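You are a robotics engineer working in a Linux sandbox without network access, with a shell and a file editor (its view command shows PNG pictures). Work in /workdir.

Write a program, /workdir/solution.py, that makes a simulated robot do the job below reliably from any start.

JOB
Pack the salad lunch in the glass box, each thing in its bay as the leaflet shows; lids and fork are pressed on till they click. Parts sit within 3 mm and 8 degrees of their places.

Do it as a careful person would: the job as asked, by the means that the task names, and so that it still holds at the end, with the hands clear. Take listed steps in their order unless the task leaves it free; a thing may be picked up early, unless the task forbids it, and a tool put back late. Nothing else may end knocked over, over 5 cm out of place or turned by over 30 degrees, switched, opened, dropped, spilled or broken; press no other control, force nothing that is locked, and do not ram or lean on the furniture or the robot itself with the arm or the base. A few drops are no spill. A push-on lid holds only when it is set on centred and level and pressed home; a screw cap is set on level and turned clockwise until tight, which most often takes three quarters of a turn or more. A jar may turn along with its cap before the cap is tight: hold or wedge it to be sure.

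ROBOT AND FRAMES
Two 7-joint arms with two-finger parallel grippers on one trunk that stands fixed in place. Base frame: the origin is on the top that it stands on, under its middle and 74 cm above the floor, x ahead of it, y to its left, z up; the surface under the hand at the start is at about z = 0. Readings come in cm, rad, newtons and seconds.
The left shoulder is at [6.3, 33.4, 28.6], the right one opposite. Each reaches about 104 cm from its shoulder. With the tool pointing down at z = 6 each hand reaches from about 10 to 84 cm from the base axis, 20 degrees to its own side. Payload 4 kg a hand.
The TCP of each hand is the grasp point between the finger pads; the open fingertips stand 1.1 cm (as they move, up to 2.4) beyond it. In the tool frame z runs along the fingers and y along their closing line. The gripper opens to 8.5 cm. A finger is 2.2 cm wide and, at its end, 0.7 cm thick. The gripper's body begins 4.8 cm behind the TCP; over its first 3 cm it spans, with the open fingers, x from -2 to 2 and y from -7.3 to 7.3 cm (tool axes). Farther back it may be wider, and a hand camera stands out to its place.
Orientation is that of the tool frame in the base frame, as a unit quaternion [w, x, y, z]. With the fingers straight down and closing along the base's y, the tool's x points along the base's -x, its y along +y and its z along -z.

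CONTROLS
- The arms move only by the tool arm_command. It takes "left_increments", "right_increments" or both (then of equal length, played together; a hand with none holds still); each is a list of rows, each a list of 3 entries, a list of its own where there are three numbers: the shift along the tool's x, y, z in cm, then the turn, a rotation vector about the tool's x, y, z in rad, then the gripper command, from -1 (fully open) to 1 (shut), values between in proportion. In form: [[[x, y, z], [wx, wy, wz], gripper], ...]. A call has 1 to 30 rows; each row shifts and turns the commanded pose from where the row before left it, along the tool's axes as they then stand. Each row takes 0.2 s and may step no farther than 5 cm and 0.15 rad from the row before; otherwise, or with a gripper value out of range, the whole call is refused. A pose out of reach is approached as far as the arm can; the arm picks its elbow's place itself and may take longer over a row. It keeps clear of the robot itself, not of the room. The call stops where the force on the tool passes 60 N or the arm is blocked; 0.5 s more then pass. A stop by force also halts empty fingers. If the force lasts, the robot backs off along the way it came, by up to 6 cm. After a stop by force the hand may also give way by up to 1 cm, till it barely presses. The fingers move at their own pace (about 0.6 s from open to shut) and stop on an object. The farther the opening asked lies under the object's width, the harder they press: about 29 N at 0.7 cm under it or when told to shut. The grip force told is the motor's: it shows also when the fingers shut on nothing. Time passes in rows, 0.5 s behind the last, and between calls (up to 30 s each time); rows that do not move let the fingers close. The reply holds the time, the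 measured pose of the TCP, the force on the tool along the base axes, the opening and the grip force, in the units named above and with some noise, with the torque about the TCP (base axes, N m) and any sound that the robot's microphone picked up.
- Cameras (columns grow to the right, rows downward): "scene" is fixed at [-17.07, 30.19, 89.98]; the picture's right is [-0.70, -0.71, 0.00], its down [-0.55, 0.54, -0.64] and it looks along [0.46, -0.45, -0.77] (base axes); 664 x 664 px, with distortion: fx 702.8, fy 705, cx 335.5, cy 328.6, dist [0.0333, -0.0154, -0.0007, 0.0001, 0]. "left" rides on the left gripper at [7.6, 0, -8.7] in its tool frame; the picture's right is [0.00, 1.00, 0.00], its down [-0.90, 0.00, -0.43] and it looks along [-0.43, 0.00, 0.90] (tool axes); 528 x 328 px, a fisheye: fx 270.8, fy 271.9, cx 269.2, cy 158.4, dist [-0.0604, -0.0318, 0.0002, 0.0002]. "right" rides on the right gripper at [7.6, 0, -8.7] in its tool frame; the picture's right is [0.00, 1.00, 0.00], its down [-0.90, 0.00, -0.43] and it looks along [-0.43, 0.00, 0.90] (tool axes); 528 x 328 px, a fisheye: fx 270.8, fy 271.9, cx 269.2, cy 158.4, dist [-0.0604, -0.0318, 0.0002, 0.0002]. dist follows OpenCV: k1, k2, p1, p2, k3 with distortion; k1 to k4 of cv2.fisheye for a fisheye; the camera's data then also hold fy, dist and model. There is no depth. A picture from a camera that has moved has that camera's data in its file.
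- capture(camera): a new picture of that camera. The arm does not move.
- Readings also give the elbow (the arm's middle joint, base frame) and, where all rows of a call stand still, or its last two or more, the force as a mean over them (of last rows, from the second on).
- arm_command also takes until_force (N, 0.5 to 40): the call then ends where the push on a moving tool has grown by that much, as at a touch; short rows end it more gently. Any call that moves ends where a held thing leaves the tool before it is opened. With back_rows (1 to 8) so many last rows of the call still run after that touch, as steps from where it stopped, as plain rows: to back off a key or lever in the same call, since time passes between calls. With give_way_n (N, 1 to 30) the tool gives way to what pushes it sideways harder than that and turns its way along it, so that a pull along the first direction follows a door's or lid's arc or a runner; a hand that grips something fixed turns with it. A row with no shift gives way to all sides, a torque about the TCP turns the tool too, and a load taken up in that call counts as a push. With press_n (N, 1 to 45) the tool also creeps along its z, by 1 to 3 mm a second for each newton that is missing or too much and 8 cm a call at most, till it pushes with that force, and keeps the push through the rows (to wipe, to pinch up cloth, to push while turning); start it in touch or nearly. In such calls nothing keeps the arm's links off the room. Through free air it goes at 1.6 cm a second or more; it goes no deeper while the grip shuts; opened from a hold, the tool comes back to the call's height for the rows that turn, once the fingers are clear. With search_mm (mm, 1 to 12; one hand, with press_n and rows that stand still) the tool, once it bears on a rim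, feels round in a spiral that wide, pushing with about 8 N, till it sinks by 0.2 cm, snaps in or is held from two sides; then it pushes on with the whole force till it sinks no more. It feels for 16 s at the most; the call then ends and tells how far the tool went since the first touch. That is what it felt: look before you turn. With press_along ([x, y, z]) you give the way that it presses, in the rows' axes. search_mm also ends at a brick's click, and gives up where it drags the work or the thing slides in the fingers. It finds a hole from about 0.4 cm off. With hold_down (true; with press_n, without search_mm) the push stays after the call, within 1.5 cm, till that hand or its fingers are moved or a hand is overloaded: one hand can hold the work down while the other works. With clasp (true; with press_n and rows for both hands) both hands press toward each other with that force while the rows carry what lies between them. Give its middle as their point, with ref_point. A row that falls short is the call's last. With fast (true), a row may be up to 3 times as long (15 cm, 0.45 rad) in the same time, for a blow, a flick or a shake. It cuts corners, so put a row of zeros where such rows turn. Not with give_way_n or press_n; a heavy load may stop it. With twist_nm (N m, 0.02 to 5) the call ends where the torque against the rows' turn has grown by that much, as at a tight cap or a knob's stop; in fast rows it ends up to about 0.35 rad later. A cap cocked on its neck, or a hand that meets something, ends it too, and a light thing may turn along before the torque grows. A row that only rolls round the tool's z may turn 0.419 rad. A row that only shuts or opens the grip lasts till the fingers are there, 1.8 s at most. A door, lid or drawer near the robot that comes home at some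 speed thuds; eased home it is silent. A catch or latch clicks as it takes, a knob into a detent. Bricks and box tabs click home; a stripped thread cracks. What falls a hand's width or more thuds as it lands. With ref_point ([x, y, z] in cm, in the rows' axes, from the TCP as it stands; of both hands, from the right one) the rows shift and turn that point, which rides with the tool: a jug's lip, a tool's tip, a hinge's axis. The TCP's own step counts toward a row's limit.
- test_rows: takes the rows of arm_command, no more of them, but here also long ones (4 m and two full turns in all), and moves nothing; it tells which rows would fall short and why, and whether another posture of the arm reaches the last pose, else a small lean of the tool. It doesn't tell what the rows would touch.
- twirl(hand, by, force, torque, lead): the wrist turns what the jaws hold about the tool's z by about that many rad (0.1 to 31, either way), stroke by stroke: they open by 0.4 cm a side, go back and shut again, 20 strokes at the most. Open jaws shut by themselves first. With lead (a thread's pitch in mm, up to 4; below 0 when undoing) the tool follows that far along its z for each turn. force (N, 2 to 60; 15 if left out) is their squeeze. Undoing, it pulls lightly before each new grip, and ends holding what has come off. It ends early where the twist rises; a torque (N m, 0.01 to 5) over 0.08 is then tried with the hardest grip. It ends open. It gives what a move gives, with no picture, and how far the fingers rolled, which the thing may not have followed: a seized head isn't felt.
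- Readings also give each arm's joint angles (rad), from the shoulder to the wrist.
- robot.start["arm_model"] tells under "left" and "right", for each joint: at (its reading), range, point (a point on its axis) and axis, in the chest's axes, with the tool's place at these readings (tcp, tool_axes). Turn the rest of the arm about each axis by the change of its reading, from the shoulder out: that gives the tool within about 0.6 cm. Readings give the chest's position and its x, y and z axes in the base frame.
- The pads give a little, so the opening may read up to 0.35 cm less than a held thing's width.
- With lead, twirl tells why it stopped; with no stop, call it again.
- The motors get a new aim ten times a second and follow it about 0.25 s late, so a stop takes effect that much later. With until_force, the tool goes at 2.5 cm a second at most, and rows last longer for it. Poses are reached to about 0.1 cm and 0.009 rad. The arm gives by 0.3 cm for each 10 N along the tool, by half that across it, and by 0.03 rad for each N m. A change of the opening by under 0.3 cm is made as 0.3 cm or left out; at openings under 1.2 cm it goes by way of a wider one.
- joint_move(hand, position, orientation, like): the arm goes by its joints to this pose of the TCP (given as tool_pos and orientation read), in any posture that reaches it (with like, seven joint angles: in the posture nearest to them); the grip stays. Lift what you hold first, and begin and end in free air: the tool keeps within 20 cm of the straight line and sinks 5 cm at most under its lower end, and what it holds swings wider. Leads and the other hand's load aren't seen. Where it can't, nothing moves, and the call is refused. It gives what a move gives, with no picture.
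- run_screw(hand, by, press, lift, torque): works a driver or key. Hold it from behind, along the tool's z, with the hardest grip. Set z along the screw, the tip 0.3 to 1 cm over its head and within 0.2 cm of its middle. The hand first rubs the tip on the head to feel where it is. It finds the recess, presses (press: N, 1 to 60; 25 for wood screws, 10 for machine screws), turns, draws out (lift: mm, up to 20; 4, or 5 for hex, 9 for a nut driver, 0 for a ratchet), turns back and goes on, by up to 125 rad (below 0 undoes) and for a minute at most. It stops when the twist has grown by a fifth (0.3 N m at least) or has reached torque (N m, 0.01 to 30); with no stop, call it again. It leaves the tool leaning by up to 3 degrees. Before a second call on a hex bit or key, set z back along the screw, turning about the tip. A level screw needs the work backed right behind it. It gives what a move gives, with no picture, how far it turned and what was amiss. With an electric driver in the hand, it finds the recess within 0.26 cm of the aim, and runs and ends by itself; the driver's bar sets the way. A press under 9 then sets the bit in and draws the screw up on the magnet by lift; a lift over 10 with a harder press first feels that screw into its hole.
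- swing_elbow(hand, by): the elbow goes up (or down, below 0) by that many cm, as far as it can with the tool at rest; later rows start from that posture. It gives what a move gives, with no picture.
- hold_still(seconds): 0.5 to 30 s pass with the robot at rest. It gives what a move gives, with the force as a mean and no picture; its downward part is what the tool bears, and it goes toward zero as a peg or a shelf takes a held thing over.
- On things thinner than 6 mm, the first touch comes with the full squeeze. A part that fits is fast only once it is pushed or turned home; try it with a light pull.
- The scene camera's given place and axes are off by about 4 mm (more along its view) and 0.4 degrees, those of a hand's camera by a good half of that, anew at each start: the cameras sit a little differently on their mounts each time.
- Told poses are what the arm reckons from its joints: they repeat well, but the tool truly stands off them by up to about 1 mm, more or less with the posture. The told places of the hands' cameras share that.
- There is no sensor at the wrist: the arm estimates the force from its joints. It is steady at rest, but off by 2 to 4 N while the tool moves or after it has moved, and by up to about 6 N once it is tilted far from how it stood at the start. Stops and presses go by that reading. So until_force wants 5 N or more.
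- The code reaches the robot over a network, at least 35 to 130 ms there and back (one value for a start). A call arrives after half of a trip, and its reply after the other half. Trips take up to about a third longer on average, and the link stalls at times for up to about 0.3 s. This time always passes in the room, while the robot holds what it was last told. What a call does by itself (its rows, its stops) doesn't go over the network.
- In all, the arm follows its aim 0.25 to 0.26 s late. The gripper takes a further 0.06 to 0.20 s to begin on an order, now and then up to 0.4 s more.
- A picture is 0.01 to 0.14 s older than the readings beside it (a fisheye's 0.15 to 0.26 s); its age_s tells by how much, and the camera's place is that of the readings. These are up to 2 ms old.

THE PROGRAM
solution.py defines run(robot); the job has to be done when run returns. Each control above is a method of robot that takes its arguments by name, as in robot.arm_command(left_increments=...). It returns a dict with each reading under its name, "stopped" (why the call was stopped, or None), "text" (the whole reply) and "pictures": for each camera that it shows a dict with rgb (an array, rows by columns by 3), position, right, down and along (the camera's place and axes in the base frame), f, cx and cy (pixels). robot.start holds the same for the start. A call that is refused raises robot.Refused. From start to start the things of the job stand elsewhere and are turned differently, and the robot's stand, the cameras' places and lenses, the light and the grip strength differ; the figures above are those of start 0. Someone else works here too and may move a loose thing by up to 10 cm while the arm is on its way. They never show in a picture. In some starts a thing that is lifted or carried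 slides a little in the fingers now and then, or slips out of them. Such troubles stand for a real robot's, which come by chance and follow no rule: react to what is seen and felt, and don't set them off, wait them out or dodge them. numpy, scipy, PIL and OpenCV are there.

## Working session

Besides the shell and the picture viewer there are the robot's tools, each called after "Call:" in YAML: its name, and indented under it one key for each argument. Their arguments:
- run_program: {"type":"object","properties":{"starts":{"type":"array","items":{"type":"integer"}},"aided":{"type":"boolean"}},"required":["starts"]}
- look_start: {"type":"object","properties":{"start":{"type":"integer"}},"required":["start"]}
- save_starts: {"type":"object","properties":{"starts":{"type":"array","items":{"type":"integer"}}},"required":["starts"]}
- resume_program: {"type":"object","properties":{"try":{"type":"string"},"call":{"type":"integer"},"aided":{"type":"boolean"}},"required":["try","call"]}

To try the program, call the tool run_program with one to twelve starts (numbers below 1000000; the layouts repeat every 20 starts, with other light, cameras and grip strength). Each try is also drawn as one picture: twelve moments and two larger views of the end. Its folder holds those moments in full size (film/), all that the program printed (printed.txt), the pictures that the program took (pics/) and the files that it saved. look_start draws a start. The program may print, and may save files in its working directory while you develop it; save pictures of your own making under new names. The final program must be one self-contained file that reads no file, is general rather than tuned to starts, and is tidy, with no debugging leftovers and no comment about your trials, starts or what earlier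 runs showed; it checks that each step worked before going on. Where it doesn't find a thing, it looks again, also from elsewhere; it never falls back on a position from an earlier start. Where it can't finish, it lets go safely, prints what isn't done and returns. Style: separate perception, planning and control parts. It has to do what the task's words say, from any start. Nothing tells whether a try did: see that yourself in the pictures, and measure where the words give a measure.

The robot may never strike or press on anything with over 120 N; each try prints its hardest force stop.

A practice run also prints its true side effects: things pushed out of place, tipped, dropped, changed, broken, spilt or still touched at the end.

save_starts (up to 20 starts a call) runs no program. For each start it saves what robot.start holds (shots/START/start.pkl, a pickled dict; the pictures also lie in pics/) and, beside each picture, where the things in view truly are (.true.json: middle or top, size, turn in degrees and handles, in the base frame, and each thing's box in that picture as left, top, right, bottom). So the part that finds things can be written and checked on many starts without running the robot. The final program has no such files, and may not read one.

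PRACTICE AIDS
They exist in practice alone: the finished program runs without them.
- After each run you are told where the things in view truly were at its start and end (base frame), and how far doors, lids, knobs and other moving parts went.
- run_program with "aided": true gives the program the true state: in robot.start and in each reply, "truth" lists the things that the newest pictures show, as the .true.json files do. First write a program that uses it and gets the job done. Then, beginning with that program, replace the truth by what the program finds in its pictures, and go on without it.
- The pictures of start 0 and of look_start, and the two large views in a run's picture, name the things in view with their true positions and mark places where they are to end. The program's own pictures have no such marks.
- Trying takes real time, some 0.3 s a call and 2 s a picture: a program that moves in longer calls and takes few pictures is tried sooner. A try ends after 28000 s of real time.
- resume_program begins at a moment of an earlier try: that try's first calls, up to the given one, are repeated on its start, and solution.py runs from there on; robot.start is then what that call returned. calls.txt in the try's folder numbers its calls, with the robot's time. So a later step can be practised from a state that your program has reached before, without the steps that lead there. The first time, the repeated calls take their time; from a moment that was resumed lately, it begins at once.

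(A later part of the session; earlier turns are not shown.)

Call:
run_program:
  starts: [0,1,4,5,15,16,17,18,19,13]
  aided: true

```text
start 0: the program ran to its end; ended at 1491 s after 761 calls; force stops 0; side effects: none; picture: runs/023_start0/film.png
truly, at the start (base frame, cm): glass lunch box middle [29.4, -9.6, 3.2], turned 170.0 degrees; long divider middle [34.8, 28.0, 3.6], turned 1.0 degrees; short divider middle [34.9, 22.7, 3.6], turned 1.0 degrees; short divider middle [34.9, 17.4, 3.6], turned 1.0 degrees; lettuce chunk middle [37.0, 7.8, 3.1], turned 16.0 degrees; boiled egg half middle [29.4, 4.4, 2.3], turned 101.0 degrees; dressing pot middle [22.6, -25.6, 2.9], turned -91.0 degrees; bacon pot middle [22.5, -33.1, 2.9], turned -91.0 degrees; pot lid middle [19.9, -41.8, 1.8], turned -26.0 degrees; pot lid middle [29.9, -32.5, 1.8], turned 86.0 degrees; lunch box lid middle [38.6, -48.5, 2.6], turned -147.0 degrees; travel fork middle [24.5, 22.2, 1.7], turned -87.0 degrees; lunch leaflet middle [58.3, -11.8, 13.3], turned -89.0 degrees; prep board middle [31.3, -37.7, 0.6], turned -91.0 degrees; prep board middle [32.9, 17.5, 1.1], turned -89.0 degrees
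truly, at the end (base frame, cm): glass lunch box middle [29.5, -9.6, 3.2], turned 170.0 degrees; long divider middle [29.5, -9.6, 3.1], turned 80.0 degrees; short divider middle [24.7, -8.8, 3.1], turned 170.0 degrees; lettuce chunk middle [25.3, -5.6, 2.6], turned -10.0 degrees; boiled egg half middle [24.2, -12.0, 1.8], turned -11.0 degrees; lunch box lid middle [29.5, -9.6, 7.1], turned 170.0 degrees; travel fork middle [29.5, -9.6, 8.2], turned -10.0 degrees; prep board middle [31.3, -37.7, 0.6], turned -91.0 degrees
The lunch is packed.

start 1: the program ran to its end; ended at 1865 s after 928 calls; force stops 0; side effects: none; picture: runs/023_start1/film.png
truly, at the start (base frame, cm): glass lunch box middle [28.2, -1.8, 3.2], turned -170.0 degrees; long divider middle [37.0, 38.9, 3.6], turned -8.0 degrees; short divider middle [36.2, 33.7, 3.6], turned -8.0 degrees; short divider middle [35.5, 28.4, 3.6], turned -8.0 degrees; lettuce chunk middle [44.8, 16.7, 2.8], turned -15.0 degrees; boiled egg half middle [23.1, 18.2, 2.3], turned -51.0 degrees; dressing pot middle [23.1, -16.0, 2.9], turned -90.0 degrees; bacon pot middle [23.1, -23.5, 2.9], turned -90.0 degrees; pot lid middle [13.6, -25.0, 0.6], turned 154.0 degrees; pot lid middle [24.2, -31.2, 1.8], turned 83.0 degrees; lunch box lid middle [40.8, -33.8, 2.6], turned 27.0 degrees; travel fork middle [25.9, 34.7, 1.7], turned -96.0 degrees; lunch leaflet middle [60.5, 2.5, 13.3], turned -89.0 degrees; prep board middle [31.9, -28.0, 0.6], turned -90.0 degrees; prep board middle [33.5, 28.8, 1.1], turned -98.0 degrees
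truly, at the end (base frame, cm): glass lunch box middle [28.3, -1.8, 3.2], turned -170.0 degrees; short divider middle [23.5, -2.7, 3.1], turned 10.0 degrees; bacon pot middle [23.0, 0.5, 2.4], turned 67.0 degrees; pot lid middle [23.0, 0.5, 3.9], turned -147.0 degrees; lunch box lid middle [28.3, -1.8, 7.1], turned -170.0 degrees; travel fork middle [28.2, -1.9, 8.2], turned -170.0 degrees
Giving up, since the arm stopped: stopped (right hand): the held thing left the tool; the commanded pose is now the measured one. Not packed: fork.

start 4: the program ran to its end; ended at 1136 s after 561 calls; force stops 0; side effects: none; picture: runs/023_start4/film.png
truly, at the start (base frame, cm): glass lunch box middle [23.2, 6.8, 3.2], turned -166.0 degrees; long divider middle [33.5, 44.1, 3.6], turned 9.0 degrees; short divider middle [34.3, 38.9, 3.6], turned 9.0 degrees; short divider middle [35.2, 33.7, 3.6], turned 9.0 degrees; lettuce chunk middle [43.7, 19.0, 2.6], turned -140.0 degrees; boiled egg half middle [38.8, 27.4, 2.3], turned 24.0 degrees; dressing pot middle [37.8, -4.0, 2.1], turned 25.0 degrees; bacon pot middle [25.2, -6.0, 2.3], turned -163.0 degrees; pot lid middle [8.6, -21.4, 0.6], turned -29.0 degrees; pot lid middle [23.1, -34.6, 1.8], turned -90.0 degrees; lunch box lid middle [38.7, -29.6, 2.6], turned 77.0 degrees; travel fork middle [24.1, 36.8, 1.7], turned -78.0 degrees; prep board middle [31.9, -23.0, 0.6], turned -90.0 degrees; lunch leaflet middle [59.6, 7.0, 13.3], turned -87.0 degrees; prep board middle [33.2, 33.5, 1.1], turned -81.0 degrees
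truly, at the end (base frame, cm): glass lunch box middle [23.2, 6.8, 3.2], turned -166.0 degrees; long divider middle [23.2, 6.8, 3.1], turned -75.0 degrees; short divider middle [18.5, 5.5, 3.1], turned 14.0 degrees; lettuce chunk middle [28.7, 4.9, 2.6], turned -166.0 degrees; boiled egg half middle [27.1, 11.1, 1.8], turned -166.0 degrees; dressing pot middle [19.3, 2.2, 2.4], turned 88.0 degrees; bacon pot middle [17.6, 8.7, 2.4], turned 179.0 degrees; pot lid middle [19.3, 2.2, 3.9], turned -126.0 degrees; pot lid middle [17.6, 8.7, 3.9], turned 19.0 degrees; lunch box lid middle [23.2, 6.8, 7.1], turned -165.0 degrees; travel fork middle [23.2, 6.8, 8.2], turned -165.0 degrees; prep board middle [33.2, 33.4, 1.1], turned -81.0 degrees
The lunch is packed.

start 5: the program ran to its end; ended at 1146 s after 583 calls; force stops 0; side effects: none; picture: runs/023_start5/film.png
truly, at the start (base frame, cm): glass lunch box middle [29.5, 5.1, 3.2], turned -180.0 degrees; long divider middle [31.7, 40.6, 3.6], turned -8.0 degrees; short divider middle [30.9, 35.4, 3.6], turned -8.0 degrees; short divider middle [30.2, 30.1, 3.6], turned -8.0 degrees; lettuce chunk middle [26.7, 24.7, 3.1], turned 179.0 degrees; boiled egg half middle [18.7, 21.4, 2.3], turned 98.0 degrees; dressing pot middle [18.1, -11.0, 2.9], turned -90.0 degrees; bacon pot middle [18.1, -18.5, 2.9], turned -90.0 degrees; pot lid middle [18.1, -26.4, 1.8], turned -90.0 degrees; pot lid middle [18.1, -34.6, 1.8], turned -90.0 degrees; lunch box lid middle [34.5, -31.0, 2.6], turned 12.0 degrees; travel fork middle [20.6, 36.5, 1.7], turned -96.0 degrees; lunch leaflet middle [54.0, 2.8, 13.3], turned -89.0 degrees; prep board middle [26.9, -23.0, 0.6], turned -90.0 degrees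; prep board middle [28.2, 30.5, 1.1], turned -98.0 degrees
truly, at the end (base frame, cm): glass lunch box middle [29.5, 5.1, 3.2], turned -180.0 degrees; long divider middle [29.5, 5.1, 3.1], turned -90.0 degrees; short divider middle [24.6, 5.1, 3.1], turned 0.0 degrees; dressing pot middle [24.7, 1.9, 2.4], turned -17.0 degrees; bacon pot middle [24.7, 8.4, 2.4], turned -3.0 degrees; pot lid middle [24.7, 1.9, 3.9], turned -131.0 degrees; pot lid middle [24.7, 8.4, 3.9], turned 5.0 degrees; lunch box lid middle [29.5, 5.1, 7.1], turned -180.0 degrees; travel fork middle [29.5, 5.1, 8.2], turned -180.0 degrees
The lunch is packed.

start 15: the program ran to its end; ended at 1456 s after 737 calls; force stops 0; side effects: none; picture: runs/023_start15/film.png
truly, at the start (base frame, cm): glass lunch box middle [29.0, 11.1, 3.2], turned -98.0 degrees; long divider middle [34.4, 49.4, 3.6], turned -3.0 degrees; short divider middle [34.1, 44.1, 3.6], turned -3.0 degrees; short divider middle [33.8, 38.8, 3.6], turned -3.0 degrees; lettuce chunk middle [30.3, 28.6, 3.1], turned -114.0 degrees; boiled egg half middle [22.8, 31.7, 2.3], turned -105.0 degrees; dressing pot middle [23.1, -6.0, 2.9], turned -90.0 degrees; bacon pot middle [23.1, -13.5, 2.9], turned -90.0 degrees; pot lid middle [15.3, -21.8, 0.6], turned -124.0 degrees; pot lid middle [25.0, -29.7, 1.8], turned -135.0 degrees; lunch box lid middle [36.7, -18.0, 2.6], turned -90.0 degrees; travel fork middle [23.7, 44.3, 1.7], turned -91.0 degrees; prep board middle [31.9, -18.0, 0.6], turned -90.0 degrees; lunch leaflet middle [57.7, 17.6, 13.3], turned -85.0 degrees; prep board middle [31.8, 39.0, 1.1], turned -93.0 degrees
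truly, at the end (base frame, cm): glass lunch box middle [29.0, 11.1, 3.2], turned -98.0 degrees; short divider middle [29.6, 15.9, 3.1], turned -98.0 degrees; lettuce chunk middle [32.8, 15.4, 2.6], turned -99.0 degrees; boiled egg half middle [26.4, 16.2, 1.8], turned -97.0 degrees; lunch box lid middle [29.0, 11.1, 7.1], turned -98.0 degrees; travel fork middle [29.0, 11.1, 8.2], turned -98.0 degrees; prep board middle [31.8, 39.0, 1.1], turned -93.0 degrees
The lunch is packed.

start 16: the program ran to its end; ended at 1273 s after 671 calls; force stops 0; side effects: none; picture: runs/023_start16/film.png
truly, at the start (base frame, cm): glass lunch box middle [23.9, 3.2, 3.2], turned 9.0 degrees; long divider middle [29.9, 43.0, 3.6], turned -8.0 degrees; short divider middle [29.1, 37.8, 3.6], turned -8.0 degrees; short divider middle [28.3, 32.5, 3.6], turned -8.0 degrees; lettuce chunk middle [28.5, 20.6, 3.1], turned 113.0 degrees; boiled egg half middle [18.5, 20.8, 2.3], turned -122.0 degrees; dressing pot middle [26.5, -9.9, 2.9], turned -134.0 degrees; bacon pot middle [34.8, -14.3, 2.9], turned -9.0 degrees; pot lid middle [8.2, -23.6, 0.6], turned -149.0 degrees; pot lid middle [18.1, -34.6, 1.8], turned -90.0 degrees; lunch box lid middle [32.1, -33.1, 2.6], turned -100.0 degrees; travel fork middle [18.7, 38.9, 1.7], turned -96.0 degrees; lunch leaflet middle [53.2, 12.2, 13.3], turned -92.0 degrees; prep board middle [26.9, -23.0, 0.6], turned -90.0 degrees; prep board middle [26.3, 32.9, 1.1], turned -98.0 degrees
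truly, at the end (base frame, cm): glass lunch box middle [23.9, 3.2, 3.2], turned 9.0 degrees; long divider middle [23.9, 3.2, 3.1], turned -81.0 degrees; short divider middle [19.1, 2.4, 3.1], turned 10.0 degrees; short divider middle [28.7, 4.0, 3.1], turned 9.0 degrees; boiled egg half middle [28.1, 7.1, 1.8], turned -171.0 degrees; dressing pot middle [19.6, -0.7, 2.4], turned -3.0 degrees; bacon pot middle [18.5, 5.6, 2.4], turned 107.0 degrees; pot lid middle [19.6, -0.7, 3.9], turned 95.0 degrees; pot lid middle [18.5, 5.6, 3.9], turned 13.0 degrees; lunch box lid middle [23.9, 3.2, 7.1], turned 9.0 degrees; travel fork middle [18.7, 38.9, 1.7], turned -96.0 degrees; prep board middle [26.3, 32.9, 1.1], turned -98.0 degrees
Giving up, since the fork cannot be gripped where it is. Not packed: fork.

start 17: the program ran to its end; ended at 1313 s after 675 calls; force stops 0; side effects: none; picture: runs/023_start17/film.png
truly, at the start (base frame, cm): glass lunch box middle [27.7, 9.9, 3.2], turned -86.0 degrees; long divider middle [36.7, 49.2, 3.6], turned -10.0 degrees; short divider middle [35.7, 44.0, 3.6], turned -10.0 degrees; short divider middle [34.8, 38.8, 3.6], turned -10.0 degrees; lettuce chunk middle [44.9, 34.6, 2.8], turned -1.0 degrees; boiled egg half middle [31.3, 27.3, 2.3], turned 38.0 degrees; dressing pot middle [22.6, -5.0, 2.9], turned 115.0 degrees; bacon pot middle [43.2, -8.6, 2.9], turned 131.0 degrees; pot lid middle [19.6, -17.1, 1.8], turned -50.0 degrees; pot lid middle [23.1, -29.6, 1.8], turned -90.0 degrees; lunch box lid middle [40.4, -24.9, 2.5], turned 100.0 degrees; travel fork middle [25.4, 45.4, 1.7], turned -98.0 degrees; lunch leaflet middle [58.9, 9.7, 13.3], turned -92.0 degrees; prep board middle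 [31.9, -18.0, 0.6], turned -90.0 degrees; prep board middle [32.8, 39.2, 1.1], turned -100.0 degrees
truly, at the end (base frame, cm): glass lunch box middle [27.8, 10.5, 3.2], turned -86.0 degrees; lunch box lid middle [27.8, 10.5, 7.1], turned -86.0 degrees; travel fork middle [27.8, 10.5, 8.2], turned -86.0 degrees; prep board middle [32.8, 39.2, 1.1], turned -100.0 degrees
The lunch is packed.

start 18: the program ran to its end; ended at 994 s after 498 calls; force stops 0; side effects: none; picture: runs/023_start18/film.png
truly, at the start (base frame, cm): glass lunch box middle [25.3, 4.9, 3.2], turned -142.0 degrees; long divider middle [33.9, 43.5, 3.6], turned 0.0 degrees; short divider middle [33.9, 38.2, 3.6], turned 0.0 degrees; short divider middle [33.9, 32.9, 3.6], turned 0.0 degrees; lettuce chunk middle [45.1, 28.8, 2.7], turned -154.0 degrees; boiled egg half middle [29.4, 27.9, 2.3], turned -170.0 degrees; dressing pot middle [23.1, -11.0, 2.9], turned -90.0 degrees; bacon pot middle [24.4, -17.6, 2.9], turned 72.0 degrees; pot lid middle [18.4, -27.3, 1.4], turned 74.0 degrees; pot lid middle [23.1, -34.6, 1.8], turned -90.0 degrees; lunch box lid middle [42.0, -28.8, 2.6], turned 42.0 degrees; travel fork middle [22.5, 40.7, 1.7], turned -92.0 degrees; lunch leaflet middle [60.5, 12.2, 13.3], turned -90.0 degrees; prep board middle [31.9, -23.0, 0.6], turned -90.0 degrees; prep board middle [31.9, 33.0, 1.1], turned -90.0 degrees
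truly, at the end (base frame, cm): glass lunch box middle [25.3, 4.9, 3.2], turned -142.0 degrees; short divider middle [21.5, 1.9, 3.1], turned -142.0 degrees; dressing pot middle [23.3, -0.6, 2.4], turned -13.0 degrees; pot lid middle [23.3, -0.6, 3.9], turned 55.0 degrees; lunch box lid middle [25.3, 4.9, 7.1], turned 38.0 degrees; travel fork middle [25.3, 4.9, 8.2], turned -142.0 degrees; prep board middle [31.9, 33.0, 1.1], turned -90.0 degrees
The lunch is packed.

start 19: the program ran to its end; ended at 971 s after 507 calls; force stops 0; side effects: none; picture: runs/023_start19/film.png
truly, at the start (base frame, cm): glass lunch box middle [26.8, 2.2, 3.2], turned 179.0 degrees; long divider middle [33.9, 43.5, 3.6], turned 0.0 degrees; short divider middle [33.9, 38.2, 3.6], turned 0.0 degrees; short divider middle [33.9, 32.9, 3.6], turned 0.0 degrees; lettuce chunk middle [37.8, 20.8, 3.1], turned 125.0 degrees; boiled egg half middle [29.0, 17.1, 1.3], turned 10.0 degrees; dressing pot middle [23.1, -11.0, 2.9], turned -90.0 degrees; bacon pot middle [24.7, -18.2, 2.9], turned -14.0 degrees; pot lid middle [20.7, -26.6, 1.8], turned -90.0 degrees; pot lid middle [23.1, -34.6, 1.8], turned -90.0 degrees; lunch box lid middle [42.8, -30.9, 2.5], turned -54.0 degrees; travel fork middle [23.3, 43.7, 1.7], turned -106.0 degrees; lunch leaflet middle [58.1, 16.8, 13.3], turned -88.0 degrees; prep board middle [31.9, -23.0, 0.6], turned -90.0 degrees; prep board middle [31.9, 33.0, 1.1], turned -90.0 degrees
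truly, at the end (base frame, cm): glass lunch box middle [26.8, 2.2, 3.2], turned 180.0 degrees; long divider middle [26.8, 2.3, 3.1], turned -91.0 degrees; short divider middle [21.9, 2.3, 3.1], turned 0.0 degrees; lettuce chunk middle [22.0, 5.4, 2.6], turned -1.0 degrees; boiled egg half middle [22.0, -0.9, 1.8], turned -1.0 degrees; dressing pot middle [31.7, 5.4, 2.4], turned -25.0 degrees; pot lid middle [31.7, 5.4, 3.9], turned 106.0 degrees; lunch box lid middle [26.8, 2.2, 7.1], turned 180.0 degrees; travel fork middle [26.8, 2.2, 8.2], turned 0.0 degrees; prep board middle [31.9, 33.0, 1.1], turned -90.0 degrees
The lunch is packed.

start 13: the program ran to its end; ended at 1272 s after 689 calls; force stops 0; side effects: none; picture: runs/023_start13/film.png
truly, at the start (base frame, cm): glass lunch box middle [26.0, -4.4, 3.2], turned 0.0 degrees; long divider middle [28.2, 40.7, 3.6], turned 11.0 degrees; short divider middle [29.2, 35.5, 3.6], turned 11.0 degrees; short divider middle [30.2, 30.3, 3.6], turned 11.0 degrees; lettuce chunk middle [38.6, 20.7, 3.1], turned -51.0 degrees; boiled egg half middle [27.2, 25.4, 2.3], turned 15.0 degrees; dressing pot middle [19.7, -17.8, 2.9], turned -76.0 degrees; bacon pot middle [17.9, -24.5, 2.9], turned -89.0 degrees; pot lid middle [18.0, -32.4, 1.8], turned -89.0 degrees; pot lid middle [18.1, -40.6, 1.8], turned -89.0 degrees; lunch box lid middle [31.5, -28.8, 2.6], turned -89.0 degrees; travel fork middle [19.0, 33.1, 1.7], turned -77.0 degrees; lunch leaflet middle [54.2, 2.4, 13.3], turned -89.0 degrees; prep board middle [26.7, -28.9, 0.6], turned -89.0 degrees
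truly, at the end (base frame, cm): glass lunch box middle [26.0, -4.4, 3.2], turned -1.0 degrees; lettuce chunk middle [21.2, -1.2, 2.6], turned -1.0 degrees; boiled egg half middle [21.1, -7.3, 1.8], turned -2.0 degrees; lunch box lid middle [26.0, -4.4, 7.1], turned 179.0 degrees; travel fork middle [26.0, -4.4, 8.2], turned -1.0 degrees
The lunch is packed.
```

```bash
cd /workdir/runs; for s in 0 1 4 5 15 16 17 18 19 13; do echo "== $s"; grep -E ">>|  ! |blocked|False|None" 023_start$s/log.txt | grep -v "heard.*snap" | cut -c1-170; done
```

```text
== 0
#92   lower blocked at [0.09 0.05 2.08]
#112   lower blocked at [ 0.05 -0.01  2.04]
#132   lower blocked at [ 0.04 -0.03  2.06]
#133 >> Trying again, since the long divider does not go into its place.
#138   lower blocked at [-0.01 -0.07  1.87]
#495   press False [34.89 -7.04  5.59]
#539   follow glass box False [87, 88] (0.22, 36) err [ 0.11  0.04 -0.05] y-0 t0/0
#539 search glass box False [87, 88]  err [ 0.11  0.04 -0.05] y-0 t0/0
#569 search glass box False [94, 95, 96]  err [ 0.11  0.04 -0.05] y-0 t0/0
#591 search glass box False [100, 101, 102]  err [ 0.11  0.04 -0.05] y-0 t0/0
#759 >> The lunch is packed.
== 1
#23 search leaflet False [4, 5, 6]  
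#53 search leaflet False [12, 13, 14]  
#75 search leaflet False [18, 19, 20]  
#126   ! joint_move heard: thud
#126   ! joint_move stopped (left hand): the held thing left the tool; the commanded pose is now the measured one
#126 >> Trying again, since the arm stopped: stopped (left hand): the held thing left the tool; the commanded pose is now the measured one.
#170 >> Trying again, since a move was refused: it found no way there; nothing moved.
#340   lower blocked at [0.3  0.05 5.59]
#349   lower blocked at [0.23 0.05 5.55]
#360   lower blocked at [0.29 0.04 5.61]
#361 >> Trying again, since the short divider does not go into its place.
#504 >> Trying again, since the bacon pot has moved.
#512 measure bacon pot False [93, 94] (0.12, 100) [ 23.08 -23.43   2.9 ] err [-7.32  0.97 -0.  ] y-0 t0/0
#512 measure bacon pot False [94] (0.32, 56) [ 23.08 -23.43   2.9 ] err [-7.32  0.97 -0.  ] y-0 t0/0
#512 >> Trying again, since the bacon pot is not where it was.
#713   ! joint_move heard: thud
#713   ! joint_move stopped (right hand): the held thing left the tool; the commanded pose is now the measured one
#713 >> Trying again, since the arm stopped: stopped (right hand): the held thing left the tool; the commanded pose is now the measured one.
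#754   press False [29.02 -1.71 10.63]
#771   press False [28.09 -1.88 10.99]
#788   press False [28.17 -1.82 10.99]
#805   press False [28.12 -1.84 10.99]
#822   press False [28.15 -1.84 10.98]
#839   press False [28.14 -1.87 10.98]
#856   press False [28.17 -1.89 10.98]
#873   press False [28.17 -1.95 10.99]
#890   press False [28.23 -1.91 10.99]
#907   press False [28.16 -1.85 10.97]
#924   press False [28.22 -1.92 10.97]
#926 >> Giving up, since the arm stopped: stopped (right hand): the held thing left the tool; the commanded pose is now the measured one. Not packed: fork.
== 4
#252   follow glass box False [49, 50, 51, 52] (0.03, 32) err [-0.   -0.04 -0.05] y0 t0/0
#252 search glass box False [50, 51, 52]  err [-0.   -0.04 -0.05] y0 t0/0
#417   press False [19.46  1.94  5.19]
#559 >> The lunch is packed.
== 5
#241   follow glass box False [45, 46] (0.22, 42) err [ 0.03 -0.04 -0.05] y0 t0/0
#241 search glass box False [45, 46]  err [ 0.03 -0.04 -0.05] y0 t0/0
#465 >> Trying again, since the pot lid has moved.
#581 >> The lunch is packed.
== 15
#186   ! arm_command heard: thud
#187   ! joint_move stopped (left hand): the held thing left the tool; the commanded pose is now the measured one
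#187 >> Trying again, since the arm stopped: stopped (left hand): the held thing left the tool; the commanded pose is now the measured one.
#247 >> Trying again, since the lettuce has moved.
#255 measure lettuce False [50, 51] (0.0, 140) [30.29 28.57  3.1 ] err [-7.71 -0.93 -0.  ] y2 t0/0
#255 measure lettuce False [51] (0.0, 70) [30.29 28.57  3.1 ] err [-7.71 -0.93 -0.  ] y2 t0/0
#255 >> Trying again, since the lettuce is not where it was.
#414   lower blocked at [ 0.    0.04 -0.44]
#422   lower blocked at [ 0.01  0.02 -0.41]
#430   lower blocked at [-0.01  0.01 -0.43]
#431 >> Trying again, since the bacon pot does not go into its place.
#501   press False [31.68  5.79  5.19]
#583   press False [24.71  7.04  5.11]
#652   ! arm_command stopped in row 7 (right hand): the held thing left the tool; the commanded pose is now the measured one
#652 >> Trying again, since the arm stopped: stopped in row 7 (right hand): the held thing left the tool; the commanded pose is now the measured one.
#698 plan fork None 0.4s
#735 >> The lunch is packed.
== 16
#199 measure short divider False [39, 40] (0.35, 92) [19.02  2.32  3.1 ] err [-0.08 -0.08  0.  ] y-0 t0/0
#253   lower blocked at [0.22 0.02 5.95]
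#262   lower blocked at [ 0.18 -0.02  5.93]
#271   lower blocked at [ 0.2  -0.01  5.95]
#272 >> Trying again, since the short divider does not go into its place.
#584 plan fork None 0.4s
#593 plan fork None 0.4s
#593 >> Trying again, since the fork cannot be gripped where it is.
#593 plan fork None 0.4s
#600 plan fork None 0.4s
#600 >> Trying again, since the fork cannot be gripped where it is.
#600 plan fork None 0.4s
#607 plan fork None 0.5s
#607 >> Trying again, since the fork cannot be gripped where it is.
#607 plan fork None 0.4s
#614 plan fork None 0.5s
#614 >> Trying again, since the fork cannot be gripped where it is.
#614 plan fork None 0.4s
#621 plan fork None 0.5s
#621 >> Trying again, since the fork cannot be gripped where it is.
#621 plan fork None 0.4s
#628 plan fork None 0.4s
#628 >> Trying again, since the fork cannot be gripped where it is.
#628 plan fork None 0.5s
#635 plan fork None 0.5s
#635 >> Trying again, since the fork cannot be gripped where it is.
#635 plan fork None 0.5s
#642 plan fork None 0.4s
#642 >> Trying again, since the fork cannot be gripped where it is.
#642 plan fork None 0.4s
#649 plan fork None 0.5s
#649 >> Trying again, since the fork cannot be gripped where it is.
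#649 plan fork None 0.5s
#656 plan fork None 0.5s
#656 >> Trying again, since the fork cannot be gripped where it is.
#656 plan fork None 0.5s
#663 plan fork None 0.4s
#663 >> Trying again, since the fork cannot be gripped where it is.
#663 plan fork None 0.4s
#670 plan fork None 0.4s
#670 >> Trying again, since the fork cannot be gripped where it is.
#670 >> Giving up, since the fork cannot be gripped where it is. Not packed: fork.
== 17
#215   lower blocked at [ 0.03 -0.23  6.12]
#224   lower blocked at [ 0.03 -0.24  6.04]
#233   lower blocked at [-0.   -0.25  6.02]
#234 >> Trying again, since the short divider does not go into its place.
#239   lower blocked at [-0.01 -0.01  4.64]
#340 >> Trying again, since the lettuce has moved.
#348 measure lettuce False [62, 63] (0.0, 141) [44.83 34.62  2.76] err [-8.17  0.02  0.86] y4 t20/0
#348 measure lettuce False [63] (0.0, 70) [44.83 34.62  2.76] err [-8.17  0.02  0.86] y4 t20/0
#348 >> Trying again, since the lettuce is not where it was.
#673 >> The lunch is packed.
== 18
#329 >> Trying again, since the pot lid has moved.
#340 measure pot lid False [66, 67] (0.0, 108) [ 18.45 -27.32   1.45] err [ 4.25 -6.22  0.85] y-0 t22/0
#340 measure pot lid False [67] (0.0, 54) [ 18.45 -27.32   1.45] err [ 4.25 -6.22  0.85] y-0 t22/0
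#340 >> Trying again, since the pot lid is not where it was.
#496 >> The lunch is packed.
== 19
#340   press False [31.83  5.22  5.38]
#505 >> The lunch is packed.
== 13
#185   lower blocked at [-0.27 -0.06  5.56]
#209   lower blocked at [-0.01 -0.19  4.64]
#232   lower blocked at [-0.03 -0.18  4.57]
#233 >> Trying again, since the short divider does not go into its place.
#238   lower blocked at [ 0.02 -0.09  4.08]
#457   follow glass box False [73, 74] (0.21, 48) err [ 0.06  0.01 -0.05] y0 t0/0
#457 search glass box False [73, 74]  err [ 0.06  0.01 -0.05] y0 t0/0
#487 search glass box False [80, 81, 82]  err [ 0.06  0.01 -0.05] y0 t0/0
#509 search glass box False [86, 87, 88]  err [ 0.06  0.01 -0.05] y0 t0/0
#687 >> The lunch is packed.
```

```bash
cd /workdir/runs; sed -n '/^#70[0-9]/,/^#79/p' 023_start1/log.txt | cut -c1-190 | head -40; echo; sed -n '/^#12[0-9]/,/^#40/p' 023_start1/log.txt | cut -c1-170 | head -70
```

```text
#123   grip True 1.11 42.1 last look 33 (0.54, 100) err [ 0.01  0.06 -0.  ] y0 t0/0
#126   ! joint_move heard: thud
#126   ! joint_move stopped (left hand): the held thing left the tool; the commanded pose is now the measured one
#126 >> Trying again, since the arm stopped: stopped (left hand): the held thing left the tool; the commanded pose is now the measured one.
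#136 search long divider True [34, 35, 36] [37.37 34.61  3.56] err [ 0.07  0.01 -0.04] y-0 t11/10
#143 measure long divider True [37, 38] (0.86, 134) [37.34 34.6   3.5 ] err [ 0.04 -0.   -0.1 ] y-0 t11/10
#149 measure long divider True [37, 38, 39, 40] (0.75, 255) [37.35 34.6   3.53] err [ 0.05 -0.   -0.07] y-0 t11/10
#149 plan long divider left HANDOVER w0.3 final cost 2.9+0.0+0.0 lean 15/20 open 2.3/1.8 2.1s
#157   grip True 0.33 36.7 last look 41 (0.64, 77) err [ 0.07 -0.01 -0.07] y-0 t11/10
#165   grip True 1.11 42.0 last look 41 (0.64, 77) err [ -7.37 -34.63  15.33] y-76 t5/10
#170 >> Trying again, since a move was refused: it found no way there; nothing moved.
#176     touch [-0.09  0.05  0.6 ] z 4.73
#176   let go off [-0.08  0.06  0.  ] 1.11 41.5
#186 measure long divider True [42, 43] (0.69, 176) [ 17.83 -45.85   2.4 ] err [ 0.03  0.05 -0.  ] y0 t0/0
#186 plan long divider right  w1.1 final cost 0.6+0.0+0.0 lean 20/20 open 3.1/1.8 0.0s
#194   grip True 1.11 42.0 last look 44 (0.53, 100) err [ 0.04  0.09 -0.  ] y0 t0/0
#201   follow glass box True [45] (0.69, 178) err [-0.04  0.1  -0.05] y-0 t0/0
#204     touch [-0.01 -0.09  1.17] z 5.96
#205     touch [ 0.01 -0.09  1.16] z 5.95
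#205   let go off [ 0.02 -0.09  0.56] 1.11 41.9
#215 measure long divider True [46, 47] (0.63, 174) [28.13 -1.69  3.1 ] err [-0.07  0.11  0.  ] y0 t0/0
#224 measure short divider True [48, 49] (0.7, 148) [35.55 28.46  3.6 ] err [0.05 0.06 0.  ] y-0 t0/0
#224 plan short divider left  w0.3 final cost 0.0+0.1+0.0 lean 0/0 open 2.3/1.5 0.0s
#232   grip True 0.33 37.1 last look 50 (0.63, 95) err [0.06 0.04 0.  ] y0 t0/0
#238   follow glass box True [51] (0.63, 95) err [-0.05  0.05 -0.05] y-0 t0/0
#244     touch [ 0.01 -0.07  0.6 ] z 5.36
#244   let go off [ 0.   -0.07  0.  ] 0.33 37.4
#254 measure short divider True [52, 53] (0.65, 82) [32.84 -0.98  3.1 ] err [-0.06  0.02 -0.  ] y0 t0/0
#254 plan short divider left  w0.3 final cost 0.0+0.0+0.0 lean 0/0 open 2.3/1.5 0.0s
#262   grip True 0.33 37.5 last look 54 (0.62, 42) err [-0.06  0.01 -0.  ] y1 t0/0
#268   follow glass box True [55] (0.62, 42) err [ 0.06 -0.01 -0.05] y-0 t0/0
#274     touch [-0.04 -0.    0.59] z 5.37
#274   let go off [-0.04 -0.   -0.01] 0.33 37.1
#284 measure short divider True [56, 57] (0.64, 86) [33.1  -0.97  3.1 ] err [-0.    0.03  0.  ] y-1 t0/0
#291 measure short divider True [58, 59] (0.78, 145) [36.29 33.52  3.63] err [0.09 0.02 0.03] y0 t8/7
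#291 plan short divider left  w0.3 final cost 0.0+0.1+0.0 lean 8/0 open 2.3/1.5 0.0s
#299   grip True 0.36 37.1 last look 60 (0.61, 94) err [0.09 0.01 0.03] y-0 t8/7
#305   follow glass box True [61] (0.78, 68) err [ 0.07 -0.03 -0.05] y-0 t0/0
#311     touch [0.03 0.01 0.61] z 5.44
#311   let go off [0.04 0.01 0.01] 0.33 37.1
#321 measure short divider True [62, 63] (0.63, 92) [25.19 -2.34  3.1 ] err [1.79 0.26 0.  ] y-0 t0/0
#321 plan short divider left  w0.3 final cost 0.0+0.0+0.0 lean 0/0 open 2.3/1.5 0.0s
#329   grip True 0.33 37.2 last look 64 (0.65, 45) err [1.79 0.26 0.  ] y-0 t0/0
#335   follow glass box True [65] (0.73, 67) err [ 0.04 -0.01 -0.05] y-0 t0/0
#339     touch [0.27 0.06 0.52] z 10.90
#340     touch [0.29 0.05 0.59] z 10.97
#340   lower blocked at [0.3  0.05 5.59]
#345   follow glass box True [66] (0.72, 68) err [ 0.05 -0.05 -0.05] y-0 t0/0
#348     touch [0.01 0.03 0.28] z 10.96
#349     touch [0.06 0.02 0.25] z 10.93
#349   lower blocked at [0.23 0.05 5.55]
#354   follow glass box True [67] (0.75, 69) err [ 0.1  -0.01 -0.05] y-0 t0/0
#357     touch [ 0.02 -0.02  0.27] z 10.95
#359     touch [0.25 0.04 0.59] z 10.97
#360     touch [0.27 0.05 0.61] z 10.99
#360   lower blocked at [0.29 0.04 5.61]
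#361 >> Trying again, since the short divider does not go into its place.
#366     touch [ 0.02 -0.    0.59] z 5.37
#366   let go off [ 0.02 -0.01 -0.01] 0.33 37.5
#376 measure short divider True [68, 69] (0.65, 90) [23.53 -2.65  3.1 ] err [ 0.13 -0.05 -0.  ] y-0 t0/0
#383 measure lettuce True [70, 71] (0.81, 144) [44.78 16.68  2.74] err [-0.02 -0.02 -0.06] y0 t20/20
#389 measure lettuce True [70, 71, 72, 73] (0.81, 278) [44.79 16.68  2.72] err [-0.01 -0.02 -0.08] y0 t19/20
#389 plan lettuce left  w5.5 final cost 0.0+1.2+0.8 lean 19/0 open 6.0/6.2 0.5s
#397   grip True 5.4 6.7 last look 74 (0.71, 89) err [-0.03 -0.04 -0.08] y0 t19/20
#403   follow glass box True [75] (0.71, 89) err [ 0.07 -0.02 -0.05] y-0 t0/0
```

```bash
cd /workdir/runs; sed -n '/^#6[0-9] /,/^#19/p' 023_start0/log.txt | cut -c1-170 | head -70; ls 023_start0 | grep -v "^v"; cat ../dev/vl.py ../dev/jb.py ../dev/last.py
```

```text
#63 measure long divider True [17, 18] (0.74, 180) [34.76 28.04  3.6 ] err [-0.04  0.04  0.  ] y0 t0/0
#63 plan long divider left  w1.1 final cost 0.0+0.2+0.0 lean 0/0 open 3.1/1.8 0.0s
#71   grip True 1.12 28.6 last look 19 (0.56, 100) err [-0.43  0.01  0.  ] y0 t0/0
#77   follow glass box True [20] (0.9, 187) err [ 0.04  0.03 -0.05] y-0 t0/0
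#79     touch [ 0.04 -0.2   0.4 ] z 7.35
#80     touch [ 0.05 -0.2   0.4 ] z 7.35
#82     touch [-0.02 -0.11  0.53] z 7.48
#83     touch [-0.02 -0.08  0.5 ] z 7.45
#85     touch [-0.02  0.09  0.45] z 7.40
#86     touch [0.07 0.04 0.46] z 7.41
#88     touch [ 0.01 -0.03  0.49] z 7.44
#89     touch [ 0.01 -0.02  0.46] z 7.41
#91     touch [-0.11  0.08  0.48] z 7.43
#92     touch [-0.07  0.06  0.48] z 7.43
#92   lower blocked at [0.09 0.05 2.08]
#97   follow glass box True [21] (0.85, 189) err [ 0.03 -0.02 -0.05] y-0 t0/0
#99     touch [ 0.01 -0.05  0.44] z 7.39
#100     touch [ 0.04 -0.08  0.44] z 7.39
#102     touch [ 0.   -0.04  0.53] z 7.48
#103     touch [-0.01 -0.06  0.48] z 7.43
#105     touch [0.01 0.02 0.43] z 7.38
#106     touch [-0.03 -0.02  0.45] z 7.40
#108     touch [ 0.13 -0.01  0.47] z 7.42
#109     touch [0.1  0.02 0.46] z 7.41
#111     touch [-0.12  0.05  0.44] z 7.39
#112     touch [-0.1   0.04  0.44] z 7.39
#112   lower blocked at [ 0.05 -0.01  2.04]
#117   follow glass box True [22] (0.89, 190) err [ 0.03 -0.   -0.05] y-0 t0/0
#119     touch [ 0.01 -0.08  0.42] z 7.37
#120     touch [ 0.06 -0.19  0.41] z 7.36
#122     touch [-0.05  0.    0.52] z 7.47
#123     touch [-0.03  0.01  0.5 ] z 7.45
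#125     touch [-0.01 -0.02  0.42] z 7.37
#126     touch [ 0.04 -0.02  0.4 ] z 7.35
#128     touch [ 0.05 -0.07  0.42] z 7.37
#129     touch [ 0.03 -0.05  0.42] z 7.37
#131     touch [-0.13 -0.02  0.46] z 7.41
#132     touch [-0.12 -0.01  0.46] z 7.41
#132   lower blocked at [ 0.04 -0.03  2.06]
#133 >> Trying again, since the long divider does not go into its place.
#137     touch [0.04 0.02 0.39] z 7.84
#138     touch [ 0.02 -0.05  0.27] z 7.72
#138   lower blocked at [-0.01 -0.07  1.87]
#139     touch [-0.03  0.04  3.04] z 7.74
#140     touch [0.02 0.02 2.76] z 7.46
#140   let go off [0. 0. 0.] 1.12 29.0
#150 measure long divider True [23, 24] (0.74, 171) [35.09 28.04  3.6 ] err [-0.01  0.04  0.  ] y0 t0/0
#150 plan long divider left  w1.1 final cost 0.0+0.1+0.0 lean 0/0 open 3.1/1.8 0.0s
#158   grip True 1.12 29.2 last look 25 (0.5, 100) err [-0.58  0.    0.  ] y0 t0/0
#164   follow glass box True [26] (0.89, 186) err [ 0.03  0.05 -0.05] y-0 t0/0
#167     touch [ 0.05 -0.17  2.53] z 7.30
#168     touch [ 0.05 -0.18  2.53] z 7.30
#168   let go off [ 0.07 -0.2   1.93] 1.12 28.6
#178 measure long divider True [27, 28] (0.71, 190) [29.56 -9.1   5.67] err [-0.04  0.1  -0.13] y1 t30/30
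#184 measure long divider True [27, 28, 29, 30] (0.76, 340) [29.57 -9.1   5.67] err [-0.03  0.1  -0.13] y1 t30/30
#184 plan long divider left  w1.1 final cost 0.0+0.0+0.0 lean 30/0 open 3.1/1.8 0.0s
#192   grip True 1.12 29.1 last look 31 (0.6, 97) err [ 0.04  0.28 -0.13] y0 t30/30
calls.txt
film
film.png
log.txt
pics
printed.txt
solution.py
from lib import *
NAME={v:k for k,v in KIND.items()}
def vload(run,n):
    d=pickle.load(open(f'/workdir/runs/{run}/v{n:03d}.pkl','rb')); pic=dict(d['pic']); pic['rgb']=cv2.imdecode(pic['rgb'],1)
    cam=Camera(); cam.offset=d['offset']; cam.white=d['white']
    v=View(pic,cam,d['tool'],d['opening'],[Cover(s,None) for s in arm_solids(d['side'],d['joints'])[:4]]); v.d=d; v.n=n; v.side=d['side']
    W=World()
    for t,(p,k) in zip(W.things,d['things']): t.pose=p; t.packed=k
    v.W=W; v.thing=None if d['holding'] is None else W.things[d['holding']]
    return v
def truth_of(v,kind,near):
    ts=[t for t in v.d['truth'] if t['name']==NAME.get(kind)]
    return min(ts,key=lambda t:np.linalg.norm(near-t['centre'])) if ts else None
from vl import *
class R:
    Refused=Exception
def job_at(run,n,other=None):
    v=vload(run,n); r=R(); r.start=pickle.load(open(f'/workdir/shots/0/start.pkl','rb')); J=Job(r); J.world=v.W
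    for s in SIDES:
        h=J.hands[s]; h.joints=parking_stop(s).posture.joints if s!=v.side else v.d['joints']; h.pose=h.aim=posture_at(s,h.joints)[0]
    J.active=J.hands[v.side]; return J,v
def dev(side,a,b):
    P=np.array([posture_at(side,a+s*(b-a))[0][:3,3] for s in np.linspace(0,1,21)]); L=P[0]+np.linspace(0,1,21)[:,None]*(P[-1]-P[0])
    return np.linalg.norm(P-L,axis=1).max(), min(P[0,2],P[-1,2])-P[:,2].min()
from vl import *
ims=[];lab=[]
for a in sys.argv[1:]:
    run,n,k=a.split(':'); kind=eval(k)
    for m in (int(n)-1,int(n)):
        v=vload(run,m); th=min((t for t in v.W.known() if t.kind is kind and not t.packed),key=lambda t:np.linalg.norm(v.project(t.middle)-v.centre))
        ims.append(draw(v,kind,th.pose,r=110,size=310,gain=150/np.median(v.rgb[100:250,150:400]))); lab.append(f'{run}:{m}')
mont(ims,4,labels=lab)
```

```bash
cd /workdir/runs; sed -n '/^#19[0-9] /,/^#31/p' 023_start16/log.txt | cut -c1-150 | head -40; echo;  sed -n '/^#1[6-9][0-9] /,/^#29/p' 023_start17/log.txt | cut -c1-150 | head -50; echo;  sed -n '/^#1[3-9][0-9] /,/^#29/p' 023_start13/log.txt | cut -c1-150 | grep -v "touch" | head -40
```

```text
#199 measure short divider False [39, 40] (0.35, 92) [19.02  2.32  3.1 ] err [-0.08 -0.08  0.  ] y-0 t0/0
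#199 measure short divider True [40] (0.49, 44) [19.9  2.4  3.1] err [0.8 0.  0. ] y-0 t0/0
#205 measure short divider True [40, 41, 42] (0.54, 122) [19.37  2.33  3.1 ] err [ 0.27 -0.07 -0.  ] y-0 t0/0
#205 plan short divider left  w0.3 final cost 0.0+0.1+0.1 lean 0/0 open 2.3/1.5 0.0s
#213   grip True 0.31 36.6 last look 43 (0.75, 59) err [-0.08 -0.01 -0.  ] y-0 t0/0
#219   follow glass box True [44] (0.74, 76) err [-0.03 -0.04 -0.05] y1 t0/0
#225     touch [0.02 0.01 0.6 ] z 5.37
#225   let go off [ 0.02  0.01 -0.  ] 0.31 37.0
#235 measure short divider True [45, 46] (0.45, 94) [20.92  2.68  3.1 ] err [ 1.82  0.28 -0.  ] y1 t0/0
#235 plan short divider left  w0.3 final cost 0.0+0.1+0.1 lean 0/0 open 2.3/1.5 0.0s
#243   grip True 0.31 37.0 last look 47 (0.63, 44) err [ 1.81  0.31 -0.  ] y1 t0/0
#249   follow glass box True [48] (0.8, 74) err [-0.06 -0.07 -0.05] y0 t0/0
#252     touch [-0.01  0.02  0.69] z 11.39
#253     touch [0.03 0.   0.65] z 11.35
#253   lower blocked at [0.22 0.02 5.95]
#258   follow glass box True [49] (0.77, 75) err [-0.05 -0.05 -0.05] y0 t0/0
#261     touch [-0.   -0.02  0.67] z 11.37
#262     touch [ 0.02 -0.06  0.63] z 11.33
#262   lower blocked at [ 0.18 -0.02  5.93]
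#267   follow glass box True [50] (0.8, 74) err [-0.05 -0.05 -0.05] y0 t0/0
#270     touch [-0.08 -0.01  0.66] z 11.36
#271     touch [ 0.01 -0.03  0.65] z 11.35
#271   lower blocked at [ 0.2  -0.01  5.95]
#272 >> Trying again, since the short divider does not go into its place.
#277     touch [0.03 0.   0.94] z 5.74
#278     touch [0.03 0.   0.97] z 5.77
#278   let go off [0.02 0.01 0.37] 0.31 36.9
#291 measure short divider True [51, 52] (0.51, 87) [19.15  2.4   3.1 ] err [-0.05 -0.   -0.  ] y-0 t0/0
#300 measure lettuce True [53, 54] (0.72, 150) [28.54 20.46  3.1 ] err [-0.06 -0.14 -0.  ] y-0 t0/0
#300 plan lettuce left  w5.5 final cost 0.0+0.4+0.9 lean 0/0 open 7.5/6.0 0.3s
#308   grip True 5.41 9.4 last look 55 (0.62, 100) err [-0.05 -0.17 -0.  ] y-0 t0/0
#314   follow glass box True [56] (0.62, 100) err [ 0.   -0.15 -0.05] y1 t0/0

#160 measure long divider True [33, 34] (0.64, 177) [27.65  9.98  3.1 ] err [-0.05  0.08  0.  ] y0 t0/0
#167 measure short divider True [35, 36] (0.73, 144) [34.67 38.74  3.6 ] err [-0.13 -0.06  0.  ] y-1 t0/0
#167 plan short divider left  w0.3 final cost 0.0+0.7+0.2 lean 0/0 open 2.3/1.5 0.1s
#175   grip True 0.32 29.1 last look 37 (0.63, 96) err [-0.13 -0.14  0.  ] y-0 t0/0
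#181   follow glass box True [38] (0.63, 96) err [ 0.    0.13 -0.05] y-0 t0/0
#187     touch [-0.04  0.    0.59] z 5.38
#187   let go off [-0.04  0.   -0.01] 0.32 29.3
#197 measure short divider True [39, 40] (0.6, 84) [27.31 14.69  3.66] err [-0.09 -0.11  0.56] y-0 t5/0
#197 plan short divider left  w0.3 final cost 0.0+0.0+0.2 lean 5/0 open 2.3/1.5 0.0s
#205   grip True 0.4 29.7 last look 41 (0.73, 56) err [-0.28 -0.49  0.56] y-0 t5/0
#211   follow glass box True [42] (0.81, 63) err [-0.    0.04 -0.05] y-0 t0/0
#214     touch [0.01 0.   0.87] z 11.53
#215     touch [ 0.03 -0.03  0.82] z 11.48
#215   lower blocked at [ 0.03 -0.23  6.12]
#220   follow glass box True [43] (0.79, 74) err [ 0.01  0.01 -0.05] y-0 t0/0
#223     touch [-0.   -0.05  0.77] z 11.43
#224     touch [ 0.03 -0.04  0.74] z 11.40
#224   lower blocked at [ 0.03 -0.24  6.04]
#229   follow glass box True [44] (0.77, 74) err [ 0.01  0.03 -0.05] y-0 t0/0
#232     touch [-0.03 -0.01  0.73] z 11.39
#233     touch [ 0.   -0.05  0.72] z 11.38
#233   lower blocked at [-0.   -0.25  6.02]
#234 >> Trying again, since the short divider does not go into its place.
#238     touch [-0.04 -0.    3.05] z 10.56
#239     touch [-0.01 -0.01  3.04] z 10.55
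#239   lower blocked at [-0.01 -0.01  4.64]
#240     touch [0.01 0.   5.83] z 10.54
#241     touch [ 0.01 -0.01  5.82] z 10.53
#241   let go off [0. 0. 0.] 0.32 29.2
#253 measure short divider True [45, 46] (0.5, 68) [27.57 15.05  3.1 ] err [ 0.17 -0.25  0.  ] y0 t0/0
#253 plan short divider right  w0.3 final cost 0.0+0.0+0.0 lean 0/0 open 2.3/1.5 0.0s
#261   grip True 0.32 29.2 last look 47 (0.68, 39) err [ 0.13 -0.25  0.  ] y0 t0/0
#267   follow glass box True [48] (0.68, 39) err [ 0.08 -0.05 -0.05] y-0 t0/0
#273     touch [-0.04 -0.2   0.61] z 5.39
#273   let go off [-0.04 -0.21  0.01] 0.32 29.1
#283 measure short divider True [49, 50] (0.55, 85) [27.62 15.31  3.1 ] err [ 0.12 -0.09  0.  ] y-0 t0/0
#292 measure short divider True [51, 52] (0.7, 149) [35.66 43.93  3.6 ] err [-0.04 -0.07 -0.  ] y-0 t0/0

#135 measure short divider True [29, 30] (0.74, 149) [29.22 35.47  3.6 ] err [ 0.02 -0.03 -0.  ] y-0 t0/0
#135 plan short divider left  w0.3 final cost 0.3+0.0+0.0 lean 10/10 open 2.3/1.5 0.0s
#143   grip True 0.31 26.3 last look 31 (0.74, 97) err [ 0.01  0.01 -0.  ] y-0 t0/0
#149   follow glass box True [32] (0.74, 97) err [ 0.04  0.01 -0.05] y-0 t0/0
#155   let go off [-0.03  0.01 -0.  ] 0.31 25.9
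#165 measure short divider True [33, 34] (0.73, 82) [29.01 -4.41  3.1 ] err [-1.89 -0.01  0.  ] y0 t0/0
#165 plan short divider left  w0.3 final cost 0.0+0.0+0.0 lean 0/0 open 2.3/1.5 0.0s
#173   grip True 0.31 25.4 last look 35 (0.69, 43) err [-1.89 -0.02  0.  ] y0 t0/0
#179   follow glass box True [36] (0.84, 73) err [ 0.03  0.   -0.05] y-0 t0/0
#185   lower blocked at [-0.27 -0.06  5.56]
#190   follow glass box True [37] (0.83, 73) err [ 0.07 -0.01 -0.05] y-0 t0/0
#209   lower blocked at [-0.01 -0.19  4.64]
#214   follow glass box True [38] (0.84, 73) err [ 0.06  0.01 -0.05] y-1 t0/0
#232   lower blocked at [-0.03 -0.18  4.57]
#233 >> Trying again, since the short divider does not go into its place.
#238   lower blocked at [ 0.02 -0.09  4.08]
#240   let go off [0. 0. 0.] 0.31 26.2
#249 measure short divider True [39, 40] (0.69, 96) [31.32 -4.57  5.64] err [ 0.12 -0.07  0.14] y0 t43/44
#255 measure short divider True [39, 40, 41, 42] (0.77, 184) [31.33 -4.54  5.49] err [ 0.13 -0.04 -0.01] y0 t44/44
#255 plan short divider left  w0.3 final cost 0.3+0.0+0.0 lean 34/10 open 2.3/1.5 0.0s
#263   grip True 0.31 25.9 last look 43 (0.77, 53) err [ 0.07  0.03 -0.01] y-0 t44/44
#269   follow glass box True [44] (0.84, 74) err [ 0.07  0.01 -0.05] y-0 t0/0
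#275   let go off [-0.02 -0.   -0.03] 0.31 25.9
#285 measure short divider True [45, 46] (0.64, 91) [30.56 -4.43  3.1 ] err [-0.34 -0.03  0.  ] y0 t0/0
#285 plan short divider left  w0.3 final cost 0.0+0.0+0.0 lean 0/0 open 2.3/1.5 0.0s
#293   grip True 0.31 26.3 last look 47 (0.74, 57) err [ 0.08 -0.04  0.  ] y0 t0/0
```

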